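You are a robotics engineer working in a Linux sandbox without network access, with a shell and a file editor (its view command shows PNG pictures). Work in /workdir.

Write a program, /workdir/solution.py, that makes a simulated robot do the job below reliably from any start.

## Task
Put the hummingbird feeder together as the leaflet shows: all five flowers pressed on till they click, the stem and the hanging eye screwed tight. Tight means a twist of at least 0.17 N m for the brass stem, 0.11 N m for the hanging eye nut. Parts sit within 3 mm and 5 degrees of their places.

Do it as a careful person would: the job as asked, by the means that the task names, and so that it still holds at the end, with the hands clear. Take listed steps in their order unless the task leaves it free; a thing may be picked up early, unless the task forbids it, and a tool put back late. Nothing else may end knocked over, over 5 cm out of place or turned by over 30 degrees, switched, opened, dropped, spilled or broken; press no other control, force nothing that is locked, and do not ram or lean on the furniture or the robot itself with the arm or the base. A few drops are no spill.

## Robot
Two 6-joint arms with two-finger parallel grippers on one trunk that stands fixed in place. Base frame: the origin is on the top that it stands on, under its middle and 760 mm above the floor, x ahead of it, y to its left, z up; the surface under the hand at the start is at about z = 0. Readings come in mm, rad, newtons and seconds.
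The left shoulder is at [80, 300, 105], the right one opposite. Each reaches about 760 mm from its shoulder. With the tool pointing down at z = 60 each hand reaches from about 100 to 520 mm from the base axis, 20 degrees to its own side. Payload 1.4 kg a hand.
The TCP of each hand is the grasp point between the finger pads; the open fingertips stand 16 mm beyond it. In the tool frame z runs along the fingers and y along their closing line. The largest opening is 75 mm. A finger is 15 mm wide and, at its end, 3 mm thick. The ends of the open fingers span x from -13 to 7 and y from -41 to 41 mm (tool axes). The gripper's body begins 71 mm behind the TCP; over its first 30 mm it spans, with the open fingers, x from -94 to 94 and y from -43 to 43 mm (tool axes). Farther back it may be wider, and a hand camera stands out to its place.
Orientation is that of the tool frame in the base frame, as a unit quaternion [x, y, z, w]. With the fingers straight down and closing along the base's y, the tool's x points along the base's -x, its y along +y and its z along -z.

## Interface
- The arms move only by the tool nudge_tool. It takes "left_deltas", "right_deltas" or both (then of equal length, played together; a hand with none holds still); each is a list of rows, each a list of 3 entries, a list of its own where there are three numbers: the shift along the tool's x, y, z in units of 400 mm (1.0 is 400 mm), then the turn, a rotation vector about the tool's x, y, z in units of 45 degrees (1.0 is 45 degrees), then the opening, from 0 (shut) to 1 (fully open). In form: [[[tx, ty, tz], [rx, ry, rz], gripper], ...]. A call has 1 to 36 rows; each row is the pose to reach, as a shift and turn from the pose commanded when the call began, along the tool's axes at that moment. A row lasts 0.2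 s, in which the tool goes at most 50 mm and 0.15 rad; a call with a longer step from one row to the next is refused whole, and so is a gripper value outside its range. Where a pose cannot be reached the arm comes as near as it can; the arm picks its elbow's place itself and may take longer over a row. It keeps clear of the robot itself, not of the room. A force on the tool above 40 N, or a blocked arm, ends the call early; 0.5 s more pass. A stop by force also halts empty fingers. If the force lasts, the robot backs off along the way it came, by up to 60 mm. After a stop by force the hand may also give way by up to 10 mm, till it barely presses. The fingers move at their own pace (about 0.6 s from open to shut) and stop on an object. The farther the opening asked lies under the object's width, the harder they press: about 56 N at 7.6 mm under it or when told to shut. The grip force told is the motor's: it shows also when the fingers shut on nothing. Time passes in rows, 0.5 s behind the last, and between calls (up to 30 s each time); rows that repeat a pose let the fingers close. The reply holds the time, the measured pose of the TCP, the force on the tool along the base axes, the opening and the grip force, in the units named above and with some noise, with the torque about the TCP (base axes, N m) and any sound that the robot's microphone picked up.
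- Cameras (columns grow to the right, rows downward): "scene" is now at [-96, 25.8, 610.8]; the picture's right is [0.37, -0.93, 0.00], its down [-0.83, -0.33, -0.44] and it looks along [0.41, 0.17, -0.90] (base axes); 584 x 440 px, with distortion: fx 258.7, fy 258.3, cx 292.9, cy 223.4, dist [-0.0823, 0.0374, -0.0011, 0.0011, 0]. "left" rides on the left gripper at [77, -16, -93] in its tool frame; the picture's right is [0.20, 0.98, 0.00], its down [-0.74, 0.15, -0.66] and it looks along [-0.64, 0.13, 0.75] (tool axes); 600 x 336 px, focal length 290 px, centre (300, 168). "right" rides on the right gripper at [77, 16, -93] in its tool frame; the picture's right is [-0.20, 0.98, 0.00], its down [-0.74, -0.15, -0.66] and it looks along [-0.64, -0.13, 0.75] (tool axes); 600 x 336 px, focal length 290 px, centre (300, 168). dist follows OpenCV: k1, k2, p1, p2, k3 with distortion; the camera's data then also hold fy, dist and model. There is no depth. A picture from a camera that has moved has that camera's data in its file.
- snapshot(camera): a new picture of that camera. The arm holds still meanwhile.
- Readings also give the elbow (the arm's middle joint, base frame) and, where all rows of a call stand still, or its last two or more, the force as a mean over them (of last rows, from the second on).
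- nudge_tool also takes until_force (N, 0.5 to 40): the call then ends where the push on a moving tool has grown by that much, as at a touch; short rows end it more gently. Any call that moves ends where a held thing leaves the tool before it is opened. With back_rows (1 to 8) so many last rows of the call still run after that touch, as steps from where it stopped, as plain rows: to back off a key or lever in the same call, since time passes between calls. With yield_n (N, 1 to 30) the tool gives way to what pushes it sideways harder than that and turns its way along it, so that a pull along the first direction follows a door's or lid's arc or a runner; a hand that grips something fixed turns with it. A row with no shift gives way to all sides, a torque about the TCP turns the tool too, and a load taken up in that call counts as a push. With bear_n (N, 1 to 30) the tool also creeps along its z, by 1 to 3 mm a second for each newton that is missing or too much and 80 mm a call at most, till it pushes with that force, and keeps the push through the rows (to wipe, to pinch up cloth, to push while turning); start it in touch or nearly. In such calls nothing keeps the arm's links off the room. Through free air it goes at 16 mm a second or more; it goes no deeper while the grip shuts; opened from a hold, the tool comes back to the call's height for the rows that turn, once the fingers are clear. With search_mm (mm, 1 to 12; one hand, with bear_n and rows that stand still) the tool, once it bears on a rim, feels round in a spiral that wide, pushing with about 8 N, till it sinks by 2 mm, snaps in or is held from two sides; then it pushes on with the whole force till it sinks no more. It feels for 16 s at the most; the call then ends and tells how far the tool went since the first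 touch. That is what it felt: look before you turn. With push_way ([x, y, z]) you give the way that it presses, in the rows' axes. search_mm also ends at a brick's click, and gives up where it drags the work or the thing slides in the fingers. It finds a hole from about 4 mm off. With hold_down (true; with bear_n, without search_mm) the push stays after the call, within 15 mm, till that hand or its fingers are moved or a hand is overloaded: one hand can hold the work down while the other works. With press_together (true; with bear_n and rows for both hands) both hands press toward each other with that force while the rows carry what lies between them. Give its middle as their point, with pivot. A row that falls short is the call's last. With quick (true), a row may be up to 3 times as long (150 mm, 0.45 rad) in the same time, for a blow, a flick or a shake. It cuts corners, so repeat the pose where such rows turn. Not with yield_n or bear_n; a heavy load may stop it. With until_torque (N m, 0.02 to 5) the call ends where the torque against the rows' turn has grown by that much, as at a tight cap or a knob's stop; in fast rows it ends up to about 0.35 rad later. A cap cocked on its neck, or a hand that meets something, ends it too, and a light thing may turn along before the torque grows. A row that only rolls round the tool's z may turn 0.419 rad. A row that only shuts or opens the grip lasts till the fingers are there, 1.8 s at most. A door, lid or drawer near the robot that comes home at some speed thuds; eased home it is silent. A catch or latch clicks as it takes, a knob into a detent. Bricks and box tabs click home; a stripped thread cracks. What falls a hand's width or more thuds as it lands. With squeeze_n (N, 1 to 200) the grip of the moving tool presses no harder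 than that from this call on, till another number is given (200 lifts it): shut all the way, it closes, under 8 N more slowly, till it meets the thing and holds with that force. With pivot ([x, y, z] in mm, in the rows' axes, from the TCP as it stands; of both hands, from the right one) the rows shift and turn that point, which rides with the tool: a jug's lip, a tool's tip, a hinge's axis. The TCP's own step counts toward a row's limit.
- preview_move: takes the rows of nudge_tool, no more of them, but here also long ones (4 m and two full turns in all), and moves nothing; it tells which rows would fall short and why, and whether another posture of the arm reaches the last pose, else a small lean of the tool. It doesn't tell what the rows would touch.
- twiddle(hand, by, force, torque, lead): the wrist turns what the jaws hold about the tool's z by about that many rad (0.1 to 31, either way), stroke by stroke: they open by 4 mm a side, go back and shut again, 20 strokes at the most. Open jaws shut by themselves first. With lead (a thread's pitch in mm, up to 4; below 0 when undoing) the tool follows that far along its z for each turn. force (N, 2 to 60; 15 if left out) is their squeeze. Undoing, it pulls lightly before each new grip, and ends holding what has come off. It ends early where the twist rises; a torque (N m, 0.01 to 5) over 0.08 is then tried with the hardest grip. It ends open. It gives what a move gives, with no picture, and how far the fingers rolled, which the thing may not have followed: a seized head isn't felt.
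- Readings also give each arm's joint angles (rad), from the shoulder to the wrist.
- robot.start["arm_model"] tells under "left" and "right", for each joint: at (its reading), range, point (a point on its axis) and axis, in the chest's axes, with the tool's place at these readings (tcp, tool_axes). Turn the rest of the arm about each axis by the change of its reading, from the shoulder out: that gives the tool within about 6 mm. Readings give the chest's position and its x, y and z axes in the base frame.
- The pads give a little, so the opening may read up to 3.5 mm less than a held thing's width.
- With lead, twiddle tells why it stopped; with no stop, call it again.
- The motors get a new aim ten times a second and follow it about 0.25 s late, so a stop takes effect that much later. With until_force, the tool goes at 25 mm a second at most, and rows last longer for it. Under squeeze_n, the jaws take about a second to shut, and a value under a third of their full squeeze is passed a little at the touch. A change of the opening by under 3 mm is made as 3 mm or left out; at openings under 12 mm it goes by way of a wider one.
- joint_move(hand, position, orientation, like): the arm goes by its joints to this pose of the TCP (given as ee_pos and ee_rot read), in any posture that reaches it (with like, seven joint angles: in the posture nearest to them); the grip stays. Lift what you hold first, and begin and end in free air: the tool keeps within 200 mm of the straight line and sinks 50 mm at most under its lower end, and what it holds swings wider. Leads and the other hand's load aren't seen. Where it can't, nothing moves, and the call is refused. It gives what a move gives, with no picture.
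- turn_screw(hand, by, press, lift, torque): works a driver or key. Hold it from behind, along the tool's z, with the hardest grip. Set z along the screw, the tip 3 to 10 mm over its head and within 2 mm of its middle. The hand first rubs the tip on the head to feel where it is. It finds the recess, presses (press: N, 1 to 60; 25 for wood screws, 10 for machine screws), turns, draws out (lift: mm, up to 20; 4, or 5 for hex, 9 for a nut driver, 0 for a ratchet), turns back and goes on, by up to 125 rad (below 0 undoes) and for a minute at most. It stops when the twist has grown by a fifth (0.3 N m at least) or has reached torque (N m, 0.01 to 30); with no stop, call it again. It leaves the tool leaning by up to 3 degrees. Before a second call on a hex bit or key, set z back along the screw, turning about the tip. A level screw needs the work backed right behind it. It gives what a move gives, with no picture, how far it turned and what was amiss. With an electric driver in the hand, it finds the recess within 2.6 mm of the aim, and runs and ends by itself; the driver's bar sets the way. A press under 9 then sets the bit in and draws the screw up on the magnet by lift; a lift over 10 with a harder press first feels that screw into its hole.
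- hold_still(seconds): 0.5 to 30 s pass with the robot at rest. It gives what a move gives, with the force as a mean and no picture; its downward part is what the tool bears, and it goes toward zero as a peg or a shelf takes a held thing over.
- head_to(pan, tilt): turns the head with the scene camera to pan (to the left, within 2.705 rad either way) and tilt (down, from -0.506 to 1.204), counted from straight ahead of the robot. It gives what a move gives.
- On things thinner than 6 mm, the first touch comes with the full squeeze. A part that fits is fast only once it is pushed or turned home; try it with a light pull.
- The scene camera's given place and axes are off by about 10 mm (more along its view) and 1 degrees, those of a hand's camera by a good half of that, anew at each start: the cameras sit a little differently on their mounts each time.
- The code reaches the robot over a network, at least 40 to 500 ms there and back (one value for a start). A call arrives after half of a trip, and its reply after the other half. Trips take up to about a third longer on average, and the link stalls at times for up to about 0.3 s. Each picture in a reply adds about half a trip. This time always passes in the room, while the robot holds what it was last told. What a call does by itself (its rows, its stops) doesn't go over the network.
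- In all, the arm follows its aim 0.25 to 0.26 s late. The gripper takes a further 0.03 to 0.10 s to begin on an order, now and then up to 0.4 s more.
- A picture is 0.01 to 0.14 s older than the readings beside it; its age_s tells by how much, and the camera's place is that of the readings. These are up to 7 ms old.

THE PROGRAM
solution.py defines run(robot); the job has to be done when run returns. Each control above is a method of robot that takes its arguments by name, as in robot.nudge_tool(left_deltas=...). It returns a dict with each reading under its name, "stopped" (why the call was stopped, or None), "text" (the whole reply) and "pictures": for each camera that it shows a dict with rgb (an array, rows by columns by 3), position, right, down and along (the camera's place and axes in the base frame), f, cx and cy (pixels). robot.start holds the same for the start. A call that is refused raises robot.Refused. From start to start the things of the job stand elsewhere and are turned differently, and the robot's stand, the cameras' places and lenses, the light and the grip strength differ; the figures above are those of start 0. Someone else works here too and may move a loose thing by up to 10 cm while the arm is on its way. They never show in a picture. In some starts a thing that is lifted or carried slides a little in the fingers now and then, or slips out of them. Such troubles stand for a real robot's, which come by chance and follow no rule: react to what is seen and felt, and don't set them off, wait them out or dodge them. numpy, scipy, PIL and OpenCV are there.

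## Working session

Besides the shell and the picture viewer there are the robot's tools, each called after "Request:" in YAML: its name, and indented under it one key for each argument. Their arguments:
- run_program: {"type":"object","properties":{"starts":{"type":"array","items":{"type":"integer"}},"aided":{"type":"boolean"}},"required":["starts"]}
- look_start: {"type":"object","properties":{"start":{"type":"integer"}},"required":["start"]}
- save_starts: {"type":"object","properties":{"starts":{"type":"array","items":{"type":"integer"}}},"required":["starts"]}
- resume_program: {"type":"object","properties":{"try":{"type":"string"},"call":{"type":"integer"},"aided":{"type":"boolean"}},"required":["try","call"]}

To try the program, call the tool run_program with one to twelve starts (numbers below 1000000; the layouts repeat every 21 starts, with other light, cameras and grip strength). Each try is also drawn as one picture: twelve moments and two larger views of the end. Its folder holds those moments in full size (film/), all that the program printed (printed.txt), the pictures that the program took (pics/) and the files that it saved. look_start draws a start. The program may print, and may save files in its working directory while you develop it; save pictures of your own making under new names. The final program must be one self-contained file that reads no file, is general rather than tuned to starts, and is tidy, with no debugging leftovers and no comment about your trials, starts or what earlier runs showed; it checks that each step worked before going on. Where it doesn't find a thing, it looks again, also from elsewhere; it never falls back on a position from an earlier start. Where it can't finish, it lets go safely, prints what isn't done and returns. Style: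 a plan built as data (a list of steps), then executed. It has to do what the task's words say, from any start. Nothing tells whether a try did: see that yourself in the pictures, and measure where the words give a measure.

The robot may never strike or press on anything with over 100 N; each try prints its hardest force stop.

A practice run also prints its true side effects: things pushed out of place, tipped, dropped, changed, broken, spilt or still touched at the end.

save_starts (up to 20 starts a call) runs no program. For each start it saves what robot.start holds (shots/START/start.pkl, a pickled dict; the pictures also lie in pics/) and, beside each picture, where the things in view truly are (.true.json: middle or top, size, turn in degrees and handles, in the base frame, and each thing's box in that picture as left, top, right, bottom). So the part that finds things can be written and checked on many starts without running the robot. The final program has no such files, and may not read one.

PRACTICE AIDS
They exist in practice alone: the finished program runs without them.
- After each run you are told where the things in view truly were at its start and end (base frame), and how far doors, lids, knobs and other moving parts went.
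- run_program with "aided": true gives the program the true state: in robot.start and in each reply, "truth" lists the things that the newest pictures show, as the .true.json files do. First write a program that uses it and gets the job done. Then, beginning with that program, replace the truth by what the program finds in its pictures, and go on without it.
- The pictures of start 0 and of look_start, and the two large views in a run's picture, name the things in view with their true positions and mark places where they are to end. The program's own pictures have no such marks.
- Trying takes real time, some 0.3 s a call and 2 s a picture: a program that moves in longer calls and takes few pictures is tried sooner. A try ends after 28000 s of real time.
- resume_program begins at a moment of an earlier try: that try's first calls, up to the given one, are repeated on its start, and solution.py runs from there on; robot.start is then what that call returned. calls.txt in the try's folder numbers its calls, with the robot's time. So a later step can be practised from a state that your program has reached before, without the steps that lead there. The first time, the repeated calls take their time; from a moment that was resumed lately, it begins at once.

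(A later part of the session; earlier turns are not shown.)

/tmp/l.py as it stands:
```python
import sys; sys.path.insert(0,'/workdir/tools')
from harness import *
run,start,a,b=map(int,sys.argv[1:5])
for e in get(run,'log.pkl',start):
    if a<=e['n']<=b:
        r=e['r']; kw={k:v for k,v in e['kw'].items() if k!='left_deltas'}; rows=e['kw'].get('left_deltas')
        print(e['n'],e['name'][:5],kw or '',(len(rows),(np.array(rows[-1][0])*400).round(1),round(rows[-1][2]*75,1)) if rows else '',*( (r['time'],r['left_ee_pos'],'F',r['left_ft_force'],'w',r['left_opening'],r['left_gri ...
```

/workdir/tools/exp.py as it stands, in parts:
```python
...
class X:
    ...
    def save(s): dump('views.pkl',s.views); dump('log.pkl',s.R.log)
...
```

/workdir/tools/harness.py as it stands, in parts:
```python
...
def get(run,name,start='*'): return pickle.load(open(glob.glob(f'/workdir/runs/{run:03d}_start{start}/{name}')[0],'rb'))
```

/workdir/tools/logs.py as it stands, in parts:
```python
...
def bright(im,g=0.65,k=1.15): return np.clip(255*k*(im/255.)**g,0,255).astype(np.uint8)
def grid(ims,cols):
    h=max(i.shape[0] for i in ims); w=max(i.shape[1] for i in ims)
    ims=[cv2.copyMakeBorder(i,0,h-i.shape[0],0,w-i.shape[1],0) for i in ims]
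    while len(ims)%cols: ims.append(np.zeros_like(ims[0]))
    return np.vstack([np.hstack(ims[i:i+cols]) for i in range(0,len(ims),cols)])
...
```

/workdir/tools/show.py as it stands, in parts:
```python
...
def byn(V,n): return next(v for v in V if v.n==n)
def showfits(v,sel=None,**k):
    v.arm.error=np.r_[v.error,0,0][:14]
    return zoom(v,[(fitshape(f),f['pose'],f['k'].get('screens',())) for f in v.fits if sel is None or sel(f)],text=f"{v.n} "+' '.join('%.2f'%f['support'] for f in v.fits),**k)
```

Request:
run_program:
  starts: [2]
  aided: true

```text
start 2: the program ran to its end; ended at 1234 s after 486 calls; force stops 1, the hardest at 57 N; side effects: none; picture: runs/033_start2/film.png
truly, at the start (base frame, mm): feeder basin middle [336.0, -116.0, 35.0], turned 100.0 degrees; feeder cover middle [293.0, 447.0, 15.0], turned 165.0 degrees; ant moat cup middle [394.0, 275.0, 18.0], turned -64.0 degrees; yellow flower port middle [268.0, 262.0, 13.0], turned 0.0 degrees; yellow flower port middle [268.0, 201.0, 13.0], turned 0.0 degrees; yellow flower port middle [268.0, 140.0, 13.0], turned 0.0 degrees; yellow flower port middle [322.0, 275.0, 13.0], turned 50.0 degrees; yellow flower port middle [328.0, 201.0, 13.0], turned 0.0 degrees; brass stem middle [395.0, 172.0, 15.0], turned -120.0 degrees; hanging eye nut middle [401.0, 115.0, 16.0], turned -96.0 degrees; cup of rice middle [340.0, -330.0, 26.0], turned 0.0 degrees; tray of feeder parts middle [340.0, 202.0, 8.0], turned -90.0 degrees; cream jug middle [500.0, -420.0, 73.0], turned -160.0 degrees; hummingbird feeder leaflet middle [594.0, 208.0, 133.0], turned -88.0 degrees; walnut middle [334.0, -480.0, 23.0], turned 90.0 degrees; nut bowl middle [310.0, -480.0, 21.0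], turned 0.0 degrees
truly, at the end (base frame, mm): feeder basin middle [189.0, -22.0, 35.0], turned 124.0 degrees; feeder cover middle [189.0, -21.0, 43.0], turned 64.0 degrees; ant moat cup middle [342.0, 196.0, 18.0], turned -90.0 degrees; yellow flower port middle [239.0, -12.0, 49.0], turned -57.0 degrees; yellow flower port middle [154.0, -58.0, 49.0], turned -68.0 degrees; yellow flower port middle [213.0, -66.0, 49.0], turned -1.0 degrees; yellow flower port middle [143.0, 1.0, 49.0], turned -12.0 degrees; yellow flower port middle [196.0, 29.0, 49.0], turned -61.0 degrees; brass stem middle [189.0, -22.0, 107.0], turned -102.0 degrees; hanging eye nut middle [401.0, 113.0, 16.0], turned -95.0 degrees; cup of rice middle [340.0, -330.0, 26.0], turned 0.0 degrees; cream jug middle [500.0, -420.0, 73.0], turned -160.0 degrees; walnut middle [298.0, -459.0, 23.0], turned -150.0 degrees; walnut middle [334.0, -480.0, 23.0], turned 90.0 degrees; tray of feeder parts middle [340.0, 202.0, 8.0], turned -90.0 degrees; nut bowl middle [310.0, -480.0, 21.0], turned 0.0 degrees
truly, parts that move: wire bail turns from 0 (shut) to 115 (open) degrees: 0 at the start, 0 to 0 on the way, 0 at the end
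168 do>let_go
Trouble: stopped in row 8 (left hand): the force on the tool passed its limit at 57 N (the readings are from after the stop); the commanded pose is now the measured one
422 do>set_on>lower
Trouble: the feeder is not where it was
443 take_stock>inspect
Trouble: the feeder is not where it was
462 take_stock
Trouble: the feeder is not found
481 take_stock
Trouble: the feeder is not found
Not done: slide the ant moat cup onto the stem; screw the hanging eye tight
real 2346 s
```

```bash
cd /workdir; cut -c1-190 runs/033_start2/dev.txt | head -210
```

```text
[33] calibrated 34 [ 1.06  0.48 -0.09  0.3  -1.65  1.55 -3.25  3.47  6.41 -0.55 -0.38 -0.36 -0.13 -1.29]
[33] survey flower[266, 204, 4]l0; flower[266, 142, 4]l0; flower[326, 203, 4]l0; stem[419, 216, 17]l92; flower[265, 264, 4]l0; flower[320, 278, 4]l0; basin[334, -115, -4]l0; cup[392, 279, 4]
[35]   fit pick basin s0.74 [ 338.2 -117.2   -4.5] lean 0.0 yaw 0 marks  | basin[336, -116, 35]t0y100
[40] picked basin az -3 tilt 25 w 23.4 grip [ 0.1 -0.   9.6]
[43] put_down basin [190.  -25.   -4.5] lean 0 tilt 23
[48]   fit sight_feeder basin s0.93 [187.7 -14.2  -1.8] lean 0.0 yaw -8 marks  | basin[188, -15, 35]t0y92
[48] inspect  views 1
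[48] DONE stand the basin within reach t 148.2 real 196 basin[188, -15, 35]t0y92 basin[188, -15, 35]t0y92
[50]   fit pick cover s0.91 [289.1 450.7   0. ] lean 0.0 yaw -33 marks d4d3d2d1 | cover[293, 447, 15]t0y165
[55] picked cover az 5 tilt 12 w 27.3 grip [-0.8 -0.   9.2]
[58]   fit sight_held cover s0.78 [292.   31.1  82.3] lean 0.8 yaw -140 marks d3d4d2d0d1 | cover[295, 28, 97]t1y58
[58]   held grip [-1.   0.1  9.1] axis [-0.21 -0.   -0.98]
[58]   fit sight_feeder basin s0.90 [184.4 -15.2  -1.8] lean 0.0 yaw -8 marks  | basin[188, -15, 35]t0y92
[61]   fit sight_held cover s0.76 [185.6 -13.1  63.8] lean 0.4 yaw -140 marks d3d4d2d1 | cover[188, -16, 78]t1y58
[61]   held grip [-1.   0.   9.2] axis [-0.21 -0.   -0.98]
[65]   home miss [0.6  0.15 1.63] bias [-1.12  2.76] calls 4
[67] lower cover MISS from rest [ 0.28 -1.02 35.35] dither [0. 0.] F [0.0, -0.5, 9.9]
[70]   fit sight_held cover s0.78 [290.1  27.3  86. ] lean 0.2 yaw -141 marks d3d4d2d0d1 | cover[293, 25, 100]t0y58
[70]   held grip [-1.   0.   9.1] axis [-0.21 -0.   -0.98]
[70]   fit sight_feeder basin s0.90 [184.1 -15.3  -1.8] lean 0.0 yaw -8 marks  | basin[188, -15, 35]t0y92
[73]   fit sight_held cover s0.76 [183.9 -12.6  63.6] lean 0.4 yaw -140 marks d3d4d2d1 | cover[187, -15, 78]t1y58
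[73]   held grip [-1.   0.   9.2] axis [-0.21 -0.   -0.98]
[77]   home miss [ 0.11 -0.19  1.51] bias [-1.15  1.51] calls 4
[79] lower cover MISS from rest [ 0.44 -1.09 35.53] dither [0. 0.] F [-0.1, 1.2, 9.0]
[82]   fit sight_held cover s0.76 [289.6  29.1  85. ] lean 0.3 yaw -140 marks d3d4d2d0d1 | cover[292, 26, 99]t0y57
[82]   held grip [-1.   0.   9.1] axis [-0.21 -0.   -0.98]
[82]   fit sight_feeder basin s0.90 [185.1 -15.2  -1.8] lean 0.0 yaw -8 marks  | basin[188, -15, 35]t0y92
[85]   fit sight_held cover s0.76 [184.3 -13.2  63. ] lean 0.4 yaw -140 marks d3d4d2d1 | cover[187, -15, 77]t1y58
[85]   held grip [-1.   0.   9.2] axis [-0.21 -0.   -0.98]
[87]   home miss [-0.19 -0.35  1.79] bias [ 0.07 -0.75] calls 2
[89] lower cover MISS from rest [ 3.71 -0.42 35.43] dither [ 2.2 -0. ] F [0.8, -2.5, 10.2]
[92]   fit sight_held cover s0.79 [291.8  27.9  85.7] lean 0.4 yaw -140 marks d3d4d2d0d1 | cover[294, 25, 100]t0y58
[92]   held grip [-1.   0.   9.1] axis [-0.21 -0.   -0.98]
[92]   fit sight_feeder basin s0.95 [185.  -15.3  -1.8] lean 0.0 yaw -8 marks  | basin[188, -15, 35]t0y92
[95]   fit sight_held cover s0.75 [184.5 -13.1  64. ] lean 0.4 yaw -140 marks d3d4d2d1 | cover[187, -15, 78]t1y58
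[95]   held grip [-1.   0.1  9.2] axis [-0.21 -0.   -0.98]
[99]   home miss [-0.27 -0.69  1.19] bias [-1.23  2.67] calls 4
[101] lower cover MISS from rest [-1.55 -0.48 35.46] dither [-2.2  0. ] F [1.3, -2.2, 9.0]
[104]   fit sight_held cover s0.75 [290.5  29.3  85.8] lean 0.3 yaw -140 marks d3d4d2d0d1 | cover[292, 26, 100]t0y57
[104]   held grip [-1.   0.   9.1] axis [-0.21 -0.   -0.98]
[104]   fit sight_feeder basin s0.91 [185.3 -15.1  -1.8] lean 0.0 yaw -8 marks  | basin[188, -15, 35]t0y92
[107]   fit sight_held cover s0.75 [185.4 -13.6  63.1] lean 0.3 yaw -140 marks d3d4d2d1 | cover[187, -16, 77]t1y58
[107]   held grip [-1.   0.1  9.2] axis [-0.21 -0.   -0.98]
[110]   home miss [-0.35  0.06  0.81] bias [-0.04 -1.3 ] calls 3
[113] lower cover ON from rest [-0.06  0.39  2.83] dither [1.1  1.91] F [0.9, -1.9, 6.3]
[118]   fit sight_feeder feeder s0.78 [186.5 -13.9   0.4] lean 0.4 yaw -140 marks d3d4d2d1 | basin[188, -15, 35]t0y92
[118] inspect f-f-f-f-f- views 1
[118] DONE lay the cover on the basin t 313.4 real 503 cover[188, -16, 43]t0y58 basin[188, -15, 35]t0y92
[120]   fit pick flower s0.96 [266.  203.8   4. ] lean 0.0 yaw -0 marks e0 | 
[125] picked flower az 25 tilt 12 w 31.1 grip [ 1.6 -0.   8.5]
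[128]   fit sight_held flower s0.96 [148.1 -45.5  79.2] lean 1.9 yaw -78 marks e0 | 
[128]   held grip [2.2 0.4 6.7] axis [-0.18  0.01 -0.98]
[128]   fit sight_feeder feeder s0.80 [185.9 -13.7   1.4] lean 0.8 yaw -141 marks d2d0d1 | basin[188, -15, 35]t0y92
[130]   fit sight_held flower s0.93 [145.5 -44.3  57.8] lean 0.5 yaw -79 marks e0 | 
[130]   held grip [2.6 0.4 6.1] axis [-0.18  0.02 -0.98]
[130]   fit sight_feeder feeder s0.78 [185.7 -13.8   0.9] lean 0.8 yaw -141 marks d2d1 | basin[188, -15, 35]t0y92
[134]   home miss [ 0.68 -0.58  0.75] bias [-0.31  0.57] calls 4
[137]   fit sight_held flower s0.91 [144.  -43.7  44.4] lean 0.4 yaw -78 marks e0 | 
[137]   held grip [2.9 0.2 5.2] axis [-0.17  0.02 -0.98]
[137]   fit sight_feeder feeder s0.82 [184.7 -13.5   0.3] lean 0.1 yaw -141 marks d2d1 | basin[188, -15, 35]t0y92
[137] lower flower ON from rest [-1.02 -0.06  3.62] dither [0. 0.] F [1.0, -1.6, 6.6]
[141]    text heard: snap
[141] fast flower push 20.0 F [1.2, 0.1, 21.9]
[146]   fit sight_feeder feeder s0.81 [186.3 -12.6   0.5] lean 0.3 yaw -141 marks d3d4d2d1 | basin[188, -15, 35]t0y92
[146] inspect f+f-f-f-f- views 1
[146] DONE press flower 1 on till it clicks t 371.1 real 611 port[268, 262, 13]t0y0 port[148, -47, 49]t0y-76 port[268, 140, 13]t0y0 port[322, 275, 13]t0y50 port[328, 201, 13]t0y0 basin[188, 
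[148]   fit pick flower s0.96 [265.9 142.4   4. ] lean 0.0 yaw 1 marks e0 | 
[153] picked flower az -23 tilt 12 w 31.1 grip [-0.6 -0.   6.1]
[155]   fit sight_held flower s1.00 [203.9 -58.6  75.3] lean 1.1 yaw -10 marks e0 | 
[155]   held grip [-1.6  0.3  4.5] axis [-0.2   0.02 -0.98]
[155]   fit sight_feeder feeder s0.90 [185.5 -12.7   1.4] lean 0.3 yaw -141 marks d2d1 | basin[188, -15, 35]t0y92
[157]   fit sight_held flower s0.96 [203.  -59.7  55.5] lean 0.9 yaw -10 marks e0 | 
[157]   held grip [-1.4  0.3  4.4] axis [-0.18  0.02 -0.98]
[157]   fit sight_feeder feeder s0.81 [184.6 -12.    2.3] lean 0.0 yaw -141 marks d2 | basin[188, -15, 35]t0y92
[160]   home miss [-0.17 -0.27  1.37] bias [ 0.43 -0.97] calls 3
[163]   fit sight_held flower s0.98 [202.3 -60.5  42.7] lean 0.6 yaw -11 marks e0 | 
[163]   held grip [-1.8  0.4  4.9] axis [-0.18  0.02 -0.98]
[163]   fit sight_feeder feeder s0.64 [184.2 -12.9   1. ] lean 0.1 yaw -141 marks d2 | basin[188, -15, 35]t0y92
[163] lower flower ON from rest [0.96 0.1  1.23] dither [0. 0.] F [0.9, -0.9, 4.7]
[167]    text heard: snap
[167] fast flower push 20.0 F [0.3, 1.4, 19.2]
[168]    text stops so far: 1, the hardest at 57 N | stopped in row 8 (left hand): the force on the tool passed its limit at 57 N (the readings are from after the stop); the commanded pose i
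[168] TROUBLE stopped in row 8 (left hand): the force on the tool passed its limit at 57 N (the readings are from after the stop); the commanded pose is now the measured one in do>let_go | s
[175]   fit sight_feeder feeder s0.96 [188.2 -22.5  -0.5] lean 0.0 yaw -136 marks d4d3d2e0e1 | basin[190, -23, 35]t0y122
[175] find_feeder 2 [188.24 -22.47  -0.49]
[177]   fit sight_feeder feeder s0.91 [187.7 -20.8  -0.3] lean 0.4 yaw -136 marks d3d4d2e1 | basin[190, -23, 35]t0y122
[177] inspect f+f+f-f-f- views 1
[206] survey flower[265, 264, 4]l0; stem[416, 218, 17]l92; flower[326, 204, 4]l0; flower[320, 277, 4]l0; cup[393, 279, 4]l0; nut[421, 114, 16]l90 real 801
[208]   fit pick flower s0.93 [265.5 265.4   4. ] lean 0.0 yaw -0 marks e0 | 
[213] picked flower az 10 tilt 12 w 31.1 grip [-2.2  0.  10.6]
[215]   fit sight_held flower s0.96 [234.8  -7.2  71.4] lean 1.9 yaw -60 marks e0 | 
[215]   held grip [-2.  -0.   8.8] axis [-0.19  0.02 -0.98]
[215]   fit sight_feeder feeder s0.74 [187.8 -20.2   0.7] lean 0.0 yaw -135 marks e1 | basin[190, -23, 35]t0y122
[217]   fit sight_held flower s0.98 [237.5 -12.3  54.5] lean 0.4 yaw -59 marks e0 | 
[217]   held grip [-2.1  0.   9. ] axis [-0.18  0.02 -0.98]
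[217]   fit sight_feeder feeder s0.77 [187.7 -20.4   1.5] lean 0.1 yaw -135 marks e1 | basin[190, -23, 35]t0y122
[221]   home miss [ 0.11  0.57 -1.03] bias [-0.3   0.41] calls 4
[224]   fit sight_held flower s0.85 [236.5 -12.3  42.3] lean 0.6 yaw -60 marks e0 | 
[224]   held grip [-2.3  0.1  9.3] axis [-0.18  0.02 -0.98]
[224]   fit sight_feeder feeder s0.78 [186.6 -20.3   0.6] lean 0.1 yaw -135 marks e1 | basin[190, -23, 35]t0y122
[224] lower flower ON from rest [ 0.74 -0.25  1.14] dither [0. 0.] F [1.2, 0.3, 4.7]
[227]    text heard: snap | stops so far: 1, the hardest at 57 N
[227] fast flower push 16.0 F [-0.6, 1.5, 16.8]
[232]   fit sight_feeder feeder s0.73 [186.1 -20.8   0.7] lean 0.4 yaw -136 marks d3d4e2e1 | basin[190, -23, 35]t0y122
[232] inspect f+f+f+f-f- views 1
[232] DONE press flower 3 on till it clicks t 558.7 real 917 port[240, -14, 49]t0y-59 port[153, -58, 49]t0y-70 port[212, -68, 49]t0y-3 port[322, 275, 13]t0y50 port[328, 201, 13]t0y0 basin[19
[234]   fit pick flower s0.94 [326.  204.5   4. ] lean 0.0 yaw -0 marks e0 | 
[239] picked flower az 19 tilt 12 w 31.1 grip [-1.6 -0.   7.2]
[241]   fit sight_held flower s0.76 [192.8  30.8  78.6] lean 1.8 yaw -64 marks e0 | 
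[241]   held grip [-0.4 -0.2  3.8] axis [-0.18  0.   -0.98]
[241]   fit sight_feeder feeder s0.77 [187.8 -21.2   0.2] lean 0.8 yaw -136 marks d3 | basin[190, -23, 35]t0y122
[243]   fit sight_held flower s0.82 [195.4  31.9  53.3] lean 0.5 yaw -63 marks e0 | 
[243]   held grip [-0.6 -0.2  4.1] axis [-0.18  0.   -0.98]
[243]   fit sight_feeder feeder s0.82 [187.6 -20.7   1. ] lean 0.4 yaw -135 marks e2 | basin[190, -23, 35]t0y122
[247]   home miss [ 0.87  0.52 -0.55] bias [-0.3   0.18] calls 4
[250]   fit sight_held flower s0.99 [193.7  31.3  43.9] lean 0.3 yaw -63 marks e0 | 
[250]   held grip [-0.6 -0.2  4.1] axis [-0.19  0.   -0.98]
[250]   fit sight_feeder feeder s0.84 [186.4 -21.    0.1] lean 0.1 yaw -135 marks e2 | basin[190, -23, 35]t0y122
[250] lower flower ON from rest [-0.85  0.55  3.39] dither [0. 0.] F [1.0, -0.5, 6.7]
[253]    text heard: snap | stops so far: 1, the hardest at 57 N
[253] fast flower push 16.0 F [-1.1, 0.3, 18.2]
[258]   fit sight_feeder feeder s0.75 [186.4 -20.6   0.6] lean 0.2 yaw -136 marks d4e3e2e1 | basin[190, -23, 35]t0y122
[258] inspect f+f+f+f+f- views 1
[258] DONE press flower 4 on till it clicks t 611.4 real 1029 port[240, -14, 49]t0y-59 port[153, -58, 49]t0y-70 port[213, -67, 49]t0y-3 port[322, 275, 13]t0y50 port[198, 28, 49]t0y-62 basin[
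[260]   fit pick flower s0.96 [319.2 278.2   4. ] lean 0.0 yaw 50 marks e0 | 
[265] picked flower az -5 tilt 12 w 31.1 grip [-0.5 -0.   9.5]
[267]   fit sight_held flower s0.86 [141.4   3.2  76.2] lean 2.3 yaw -16 marks e0 | 
[267]   held grip [-0.5  0.3  7.9] axis [-0.17  0.   -0.98]
[267]   fit sight_feeder feeder s0.97 [188.3 -20.7   0.6] lean 0.4 yaw -135 marks d4e3e2e0 | basin[190, -23, 35]t0y122
[269]   fit sight_held flower s0.99 [141.4   4.9  55.3] lean 1.9 yaw -17 marks e0 | 
[269]   held grip [0.3 0.2 6.4] axis [-0.17  0.04 -0.98]
[269]   fit sight_feeder feeder s0.93 [187.8 -20.9   0.6] lean 0.3 yaw -135 marks e3e2 | basin[190, -23, 35]t0y122
[273]   home miss [-0.04  1.58 -0.45] bias [-0.26  0.34] calls 4
[276]   fit sight_held flower s0.98 [140.8   4.6  43.8] lean 0.4 yaw -17 marks e0 | 
[276]   held grip [0.2 0.3 6.7] axis [-0.17  0.04 -0.98]
[276]   fit sight_feeder feeder s0.94 [187.  -20.9   0.1] lean 0.0 yaw -136 marks e3e2e0 | basin[190, -23, 35]t0y122
[276] lower flower ON from rest [-0.58 -0.21  3.21] dither [0. 0.] F [0.6, -0.5, 7.6]
[280]    text heard: snap | stops so far: 1, the hardest at 57 N
[280] fast flower push 20.0 F [0.6, 1.4, 21.1]
[285]   fit sight_feeder feeder s0.78 [188.2 -20.3   0.4] lean 0.2 yaw -136 marks e3e2e1 | basin[190, -23, 35]t0y122
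[285] inspect f+f+f+f+f+ views 1
[285] DONE press flower 5 on till it clicks t 667.0 real 1144 port[240, -15, 49]t0y-59 port[153, -58, 49]t0y-70 port[213, -68, 49]t0y-4 port[145, 2, 49]t0y-14 port[199, 28, 49]t0y-63 basin[1
[285] upending (0, array([ 0.25,  0.45, -0.86]))
[287]   fit pick stem s0.86 [414.8 219.   17.1] lean 92.0 yaw 60 marks  | stem[393, 173, 15]t92y157
[292] picked stem az 84 tilt 31 w 20.6 grip [-1.4  0.   9.7]
[293]   fit sight_held stem s0.89 [415.5 220.6  44.5] lean 91.5 yaw 76 marks  | stem[391, 175, 43]t92y153
[293]   held grip [-1.7  0.6 10.3] axis [ 0.87  0.07 -0.49]
[297] put_down stem [340.1  197.29   4.  ] lean 0 tilt 59
[302]   fit pick stem s0.92 [336.4 196.4   4. ] lean 0.0 yaw 67 marks  | stem[339, 194, 53]t0y-97
[307] picked stem az 4 tilt 12 w 20.6 grip [-1.1 -0.   8.6]
[309]   fit sight_held stem s0.70 [187.7 -18.1  75.2] lean 0.6 yaw 66 marks  | stem[190, -20, 122]t0y-98
[309]   held grip [-1.2 -0.1  7. ] axis [-0.2  -0.   -0.98]
[309]   fit sight_feeder feeder s0.98 [187.7 -20.4   1. ] lean 0.4 yaw -136 marks e3e1 | basin[190, -23, 35]t0y122
[312]   home miss [0.25 0.12 0.36] bias [0.19 0.35] calls 3
[315]   fit sight_held stem s0.66 [186.9 -19.3  70.7] lean 0.7 yaw 66 marks  | stem[189, -21, 118]t1y-98
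[315]   held grip [-1.1 -0.2  6.8] axis [-0.19  0.   -0.98]
[315]   fit sight_feeder feeder s1.00 [188.2 -20.1   0.7] lean 0.2 yaw -136 marks e3e1 | basin[190, -23, 35]t0y122
[315] lower stem MISS from rest [-0.62 -0.41  5.52] dither [0. 0.] F [1.1, -4.0, 6.6]
[317]   fit sight_held stem s0.71 [187.1 -18.3  76.1] lean 0.2 yaw 66 marks  | stem[190, -21, 123]t1y-98
[317]   held grip [-1.1 -0.1  6.8] axis [-0.2   0.   -0.98]
[317]   fit sight_feeder feeder s1.00 [188.  -20.3   1.3] lean 0.5 yaw -136 marks e3e1 | basin[190, -23, 35]t0y122
[321]   home miss [ 0.66  0.24 -0.78] bias [0.04 0.65] calls 4
[324]   fit sight_held stem s0.69 [187.  -21.7  67.3] lean 1.4 yaw 65 marks  | stem[190, -23, 115]t0y-98
[324]   held grip [-1.1 -0.2  7. ] axis [-0.18  0.   -0.98]
[324]   fit sight_feeder feeder s1.00 [186.6 -20.8   1.1] lean 0.2 yaw -136 marks e3e1 | basin[190, -23, 35]t0y122
[324] lower stem ON from rest [ 1.81 -1.35  1.59] dither [0. 0.] F [2.8, -6.2, 6.2]
[330]   regrip w 20.3 miss [ 0.6 -1.1  2.8] before: twist 0.07 az -99 work 150
[336]   regrip w 20.6 miss [ 0.4 -1.6  2.1] before: twist 0.03 az -100 work 354
[342]   regrip w 21.0 miss [ 0.1 -2.   2.8] before: twist 0.05 az -100 work 559
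[348]   regrip w 20.6 miss [ 0.3 -1.8  2.5] before: twist 0.04 az -100 work 764
[354]   regrip w 20.6 miss [ 0.5 -1.6  2.8] before: twist 0.03 az -100 work 969
[360]   regrip w 20.6 miss [ 0.9 -1.6  2.7] before: twist 0.06 az -100 work 1173
[366]   regrip w 20.6 miss [ 0.5 -1.9  3.2] before: twist 0.02 az -100 work 1378
[372]   regrip w 20.6 miss [ 0.9 -2.   2.3] before: twist 0.06 az -99 work 1583
[379]   regrip w 20.6 miss [ 0.2 -1.8  2.4] before: twist 0.06 az -100 work 1787
[386]   regrip w 20.6 miss [ 0.1 -2.1  3. ] before: twist 0.05 az -100 work 1992
[388]    text stops so far: 1, the hardest at 57 N | stopped in row 36 (left hand): the torque grew by the amount asked; the commanded pose is now the measured one
[392]   regrip w 20.6 miss [-0.7 -0.9 -0.8] before: twist -0.01 az -66 work 2163
[395]   twist 0.25 M 0.25 az 34.7
[396]   twist 0.40 M 0.38 az 32.7
[397] tighten True
[397] fast stem push 14.0 F [-1.1, 3.6, 11.0]
[402]   fit sight_feeder feeder s0.72 [185.4 -20.7   0.6] lean 0.2 yaw -133 marks e2 | basin[189, -22, 35]t0y124
[402]   fit at_its_height stem s0.65 [185.8 -20.6  58.5] lean 0.0 yaw 68 marks  | stem[189, -22, 107]t0y-102
[404]   fit sight_feeder feeder s0.72 [187.4 -19.5   1.5] lean 0.3 yaw -133 marks e2 | basin[189, -22, 35]t0y124
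[406]   fit sight_feeder feeder s0.73 [187.6 -18.    1.9] lean 0.2 yaw -133 marks e4e2e1 | basin[189, -22, 35]t0y124
[406] inspect s+f+f?f+f+f?s+f+f?f+f?f?s+f?f+f+f?f+ views 3
[406] DONE screw the brass stem tight t 1031.7 real 2056 stem[189, -22, 107]t0y-102 basin[189, -22, 35]t0y124
[408]   fit pick cup s0.63 [391.4 278.6   4. ] lean 0.0 yaw 0 marks  | cup[394, 275, 18]t0y-64
[413] picked cup az 4 tilt 18 w 44.8 grip [-1.1  0.   7.8]
[416]   fit sight_held cup s1.00 [186.5 -18.4 161.8] lean 1.5 yaw -68 marks  | cup[189, -21, 175]t0y-140
[416]   held grip [-3.2 -0.1  8. ] axis [-0.32  0.   -0.95]
[416]   fit sight_feeder feeder s0.58 [187.5 -19.2   2.7] lean 0.8 yaw -132 marks e2 | basin[189, -22, 35]t0y124
[418]   home miss [ 0.09 -0.33 -0.17] bias [ 0.47 -0.65] calls 2
[422]   fit sight_held cup s0.79 [186.  -19.5 119.3] lean 1.5 yaw -68 marks  | cup[189, -21, 132]t1y-139
[422]   held grip [-3.1  0.   7.9] axis [-0.3   0.03 -0.95]
[422]   fit sight_feeder feeder s0.47 [181.9 -12.6  11.9] lean 1.1 yaw -132 marks e2 | basin[189, -22, 35]t0y124
[422] TROUBLE the feeder is not where it was in do>set_on>lower | taken
[427] put_down cup [340.1  197.29   4.  ] lean 0 tilt 18
[433]   fit sight_feeder feeder s0.15 [153.1   5.7   4. ] lean 2.0 yaw -116 marks d2 | basin[189, -22, 35]t0y124
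[433]   fit sight_feeder feeder s0.22 [165.1  16.1   5.9] lean 0.0 yaw -135 marks  | basin[189, -22, 35]t0y124
[437]   fit sight_feeder feeder s0.16 [163.1  22.8   2.8] lean 0.0 yaw -132 marks  | basin[189, -22, 35]t0y124
[437]   fit sight_feeder feeder s0.66 [185.7 -12.7   4.2] lean 1.1 yaw -131 marks e2 | basin[189, -22, 35]t0y124
[437] find_feeder 4 [185.74 -13.45   4.15]
[439]   fit sight_feeder feeder s0.41 [176.1   0.4  23.7] lean 0.5 yaw -127 marks  | basin[189, -22, 35]t0y124
[441]   fit sight_feeder feeder s0.50 [190.9 -21.7   4.6] lean 4.2 yaw -129 marks e3 | basin[189, -22, 35]t0y124
[441]   fit at_its_height stem s0.43 [184.  -20.9  62.3] lean 0.0 yaw 73 marks  | stem[189, -22, 107]t0y-102
[443]   fit sight_feeder feeder s0.23 [187.3   0.1  12.2] lean 0.0 yaw -117 marks d2 | basin[189, -22, 35]t0y124
[443] TROUBLE the feeder is not where it was in take_stock>inspect | taken
[450]   fit sight_feeder feeder s0.14 [137.5  10.1  15.7] lean 0.0 yaw -110 marks d2 | basin[189, -22, 35]t0y124
```

View /workdir/runs/033_start2/film.png

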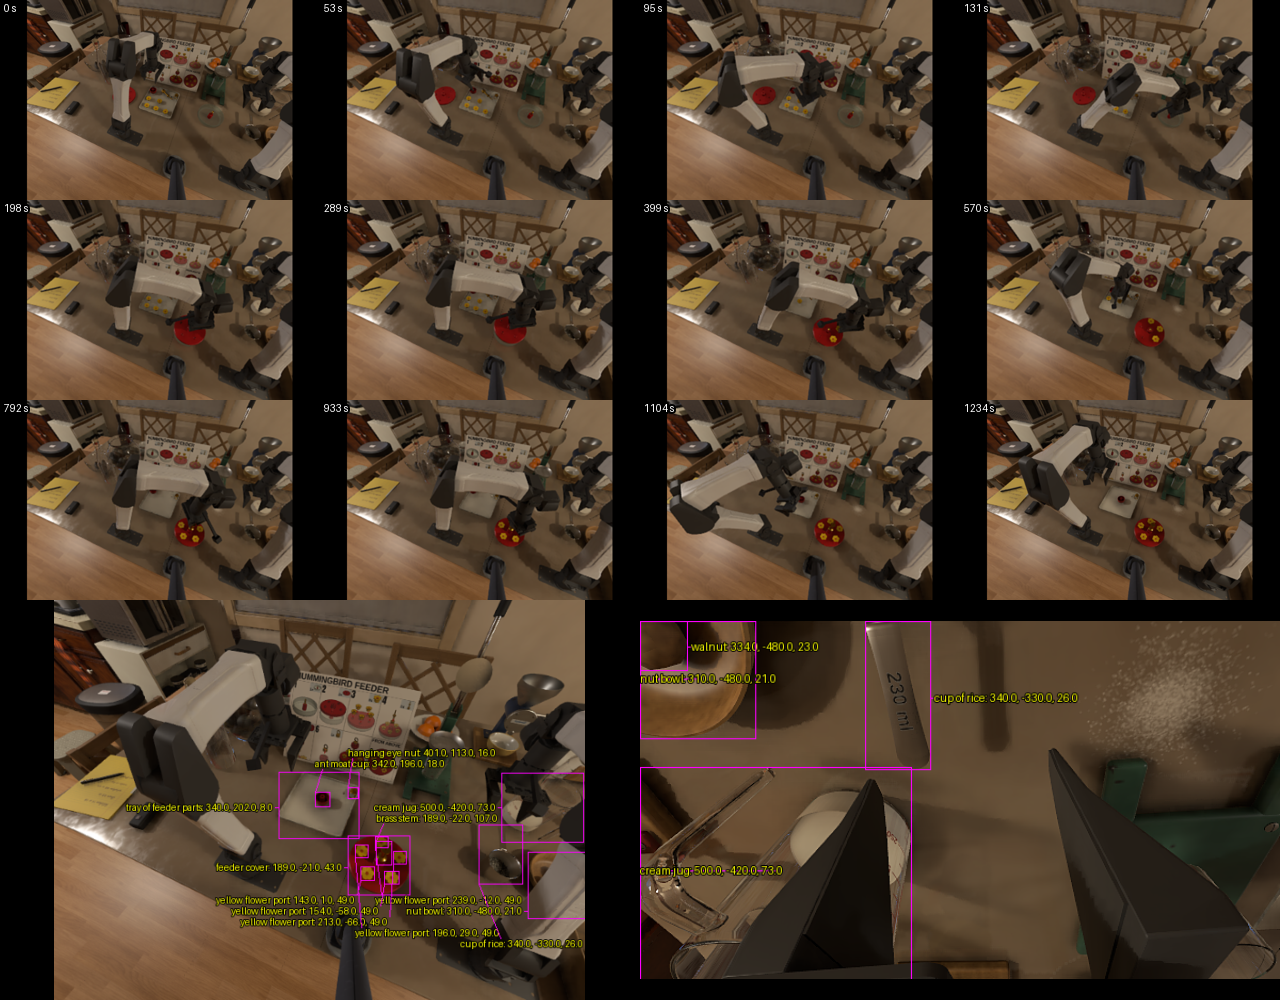

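```bash
cd /workdir; python3 /tmp/l.py 33 2 160 172; cut -c1-190 runs/033_start2/dev.txt | tail -n +210; cat > /tmp/s.py <<'EOF'
import sys; sys.path.insert(0,'/workdir/tools')
from show import *
run,start=int(sys.argv[1]),int(sys.argv[2]); V=get(run,'views.pkl',start)
ns=eval(sys.argv[3]); size=int(sys.argv[4]) if len(sys.argv)>4 else 420
save('a.png',grid([showfits(byn(V,n),size=size) if byn(V,n).fits else bright(byn(V,n).rgb)[::-1,::-1] for n in ns],int(sys.argv[5]) if len(sys.argv)>5 else 3))
EOF
python3 /tmp/s.py 33 2 "402,416,422,433,437,439,441,443,450"
```

```text
160 nudge  (2, array([-4. , -3.1,  0.3]), 0.0) 403.4 [200.5, -61.2, 76.9] F [-2.0, 5.3, -1.3] w 31.1 27.1 
161 nudge  (8, array([ 4.4, -0.2, 13.4]), 0.0) 405.9 [200.3, -62.3, 67.5] F [0.4, -0.2, 1.1] w 31.1 27.5 
162 nudge  (3, array([5. , 0.4, 6.6]), 0.0) 407.4 [200.1, -62.3, 66.4] F [0.9, -0.9, 4.7] w 31.1 27.2 
163 snaps {'camera': 'left'}  taken
164 nudge  (3, array([ 8.4,  0.6, 10.9]), 0.0) 409.5 [199.8, -62.4, 65.5] F [-0.8, 2.5, 8.2] w 31.1 27.5 
165 nudge  (3, array([6.6, 0.5, 8.7]), 0.0) 410.9 [200.2, -61.9, 64.9] F [1.0, -0.8, 13.2] w 31.1 27.0 
166 nudge  (3, array([6.6, 0.4, 8.6]), 0.0) 412.4 [199.8, -62.2, 64.4] F [0.1, 1.0, 16.7] w 31.1 26.9 
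167 nudge  (3, array([6.5, 0.4, 8.5]), 0.0) 413.9 [199.5, -62.1, 62.7] F [0.3, 1.4, 19.2] w 30.8 27.4 heard: snap
168 nudge  (8, array([-28.7,  -1.9, -46.3]), 0.0) 416.6 [207.0, -65.5, 72.3] F [1.0, 1.0, 0.9] w 30.8 26.5 stops so far: 1, the hardest at 57 N | stopped in row 8 (left hand): the force on the tool passed it
169 nudge  (2, array([ 0.,  0., -0.]), 0.0) 417.9 [206.9, -65.5, 72.1] F [0.3, 0.5, -0.1] w 30.8 26.4 stops so far: 1, the hardest at 57 N
170 nudge  (3, array([0, 0, 0]), 44.8) 419.6 [206.8, -65.5, 72.0] F [0.7, 0.7, 0.7] w 44.8 0.1 stops so far: 1, the hardest at 57 N
171 nudge  (8, array([-13.3,   3.4, -57.7]), 44.8) 422.0 [207.7, -61.0, 128.9] F [-2.0, 4.8, -2.0] w 44.8 0.0 stops so far: 1, the hardest at 57 N
172 nudge  (13, array([ 180. ,   -9.3, -116.4]), 75.0) 425.9 [121.8, 114.9, 206.5] F [2.6, -1.9, 4.3] w 74.9 0.1 stops so far: 1, the hardest at 57 N
[450]   fit sight_feeder feeder s0.14 [137.5  10.1  15.7] lean 0.0 yaw -110 marks d2 | basin[189, -22, 35]t0y124
[450]   fit sight_feeder feeder s0.25 [174.9  -4.3  12.2] lean 0.0 yaw -141 marks e2 | basin[189, -22, 35]t0y124
[454]   fit sight_feeder feeder s0.22 [168.5  12.7  17.3] lean 1.4 yaw -152 marks e2 | basin[189, -22, 35]t0y124
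[454]   fit sight_feeder feeder s0.24 [180.5  14.8   7. ] lean 0.0 yaw -158 marks e2 | basin[189, -22, 35]t0y124
[454]   fit sight_feeder feeder s0.15 [137.5  10.6  16.5] lean 0.0 yaw -112 marks d2 | basin[189, -22, 35]t0y124
[454]   fit sight_feeder feeder s0.12 [151.5  34.5  19.6] lean 0.0 yaw -154 marks  | basin[189, -22, 35]t0y124
[458]   fit sight_feeder feeder s0.23 [177.4  41.5  21.5] lean 0.0 yaw -157 marks e2 | basin[189, -22, 35]t0y124
[458]   fit sight_feeder feeder s0.31 [142.7  17.   19.7] lean 1.8 yaw -103 marks e0 | basin[189, -22, 35]t0y124
[458]   fit sight_feeder feeder s0.24 [152.7  42.3  42.8] lean 3.4 yaw -128 marks  | basin[189, -22, 35]t0y124
[458]   fit sight_feeder feeder s0.22 [179.1  41.6  22.2] lean 0.0 yaw -155 marks e2 | basin[189, -22, 35]t0y124
[458]   fit sight_feeder feeder s0.16 [136.2  11.2  16.7] lean 0.0 yaw -111 marks d2 | basin[189, -22, 35]t0y124
[458]   fit sight_feeder feeder s0.23 [164.5  19.   29.9] lean 1.3 yaw -144 marks d3e2 | basin[189, -22, 35]t0y124
[462]   fit sight_feeder feeder s0.25 [181.9  62.2  29.8] lean 1.9 yaw -161 marks e2 | basin[189, -22, 35]t0y124
[462]   fit sight_feeder feeder s0.00 [179.8  19.7   4.3] lean 0.0 yaw -95 marks  | basin[189, -22, 35]t0y124
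[462]   fit sight_feeder feeder s0.26 [180.4  59.1  28.2] lean 1.8 yaw -159 marks e2 | basin[189, -22, 35]t0y124
[462]   fit sight_feeder feeder s0.05 [184.9  17.1   4.1] lean 0.0 yaw -134 marks  | basin[189, -22, 35]t0y124
[462]   fit sight_feeder feeder s0.04 [178.4  69.6  38.1] lean 0.0 yaw -124 marks  | basin[189, -22, 35]t0y124
[462]   fit sight_feeder feeder s0.24 [180.4  15.6   6.8] lean 0.0 yaw -160 marks e2 | basin[189, -22, 35]t0y124
[462]   fit sight_feeder feeder s0.06 [180.1  20.5   3.8] lean 0.0 yaw -136 marks  | basin[189, -22, 35]t0y124
[462]   fit sight_feeder feeder s0.08 [168.9  56.9  27.7] lean 0.0 yaw -135 marks d0e0 | basin[189, -22, 35]t0y124
[462] find_feeder 0 [193.84  23.93   4.32]
[462] TROUBLE the feeder is not found in take_stock | taken
[469]   fit sight_feeder feeder s0.09 [201.6   9.    4.9] lean 0.0 yaw -140 marks  | basin[189, -22, 35]t0y124
[469]   fit sight_feeder feeder s0.06 [203.5  30.1   9.8] lean 0.0 yaw -116 marks  | basin[189, -22, 35]t0y124
[473]   fit sight_feeder feeder s0.04 [205.8  27.1   3.7] lean 0.0 yaw -125 marks  | basin[189, -22, 35]t0y124
[473]   fit sight_feeder feeder s0.26 [182.3  35.1  14.7] lean 1.2 yaw -163 marks e2 | basin[189, -22, 35]t0y124
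[473]   fit sight_feeder feeder s0.09 [201.6   9.    4.9] lean 0.0 yaw -140 marks  | basin[189, -22, 35]t0y124
[473]   fit sight_feeder feeder s0.06 [203.5  30.1   9.8] lean 0.0 yaw -116 marks  | basin[189, -22, 35]t0y124
[477]   fit sight_feeder feeder s0.25 [182.1  46.8  21.6] lean 1.1 yaw -84 marks e1 | basin[189, -22, 35]t0y124
[477]   fit sight_feeder feeder s0.08 [185.   19.2  15. ] lean 0.0 yaw -157 marks d0 | basin[189, -22, 35]t0y124
[477]   fit sight_feeder feeder s0.04 [205.8  27.1   3.7] lean 0.0 yaw -125 marks  | basin[189, -22, 35]t0y124
[477]   fit sight_feeder feeder s0.26 [182.3  35.1  14.7] lean 1.2 yaw -163 marks e2 | basin[189, -22, 35]t0y124
[477]   fit sight_feeder feeder s0.09 [201.6   9.    4.9] lean 0.0 yaw -140 marks  | basin[189, -22, 35]t0y124
[477]   fit sight_feeder feeder s0.06 [203.5  30.1   9.8] lean 0.0 yaw -116 marks  | basin[189, -22, 35]t0y124
[481]   fit sight_feeder feeder s0.23 [180.2  15.2   6.5] lean 0.0 yaw -161 marks e2 | basin[189, -22, 35]t0y124
[481]   fit sight_feeder feeder s0.09 [187.5  17.4  14.7] lean 0.0 yaw -82 marks d4 | basin[189, -22, 35]t0y124
[481]   fit sight_feeder feeder s0.25 [182.1  46.8  21.6] lean 1.1 yaw -84 marks e1 | basin[189, -22, 35]t0y124
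[481]   fit sight_feeder feeder s0.08 [185.   19.2  15. ] lean 0.0 yaw -157 marks d0 | basin[189, -22, 35]t0y124
[481]   fit sight_feeder feeder s0.04 [205.8  27.1   3.7] lean 0.0 yaw -125 marks  | basin[189, -22, 35]t0y124
[481]   fit sight_feeder feeder s0.26 [182.3  35.1  14.7] lean 1.2 yaw -163 marks e2 | basin[189, -22, 35]t0y124
[481]   fit sight_feeder feeder s0.09 [201.6   9.    4.9] lean 0.0 yaw -140 marks  | basin[189, -22, 35]t0y124
[481]   fit sight_feeder feeder s0.06 [203.5  30.1   9.8] lean 0.0 yaw -116 marks  | basin[189, -22, 35]t0y124
[481] find_feeder 0 [193.84  23.93   4.32]
[481] TROUBLE the feeder is not found in take_stock | taken
```

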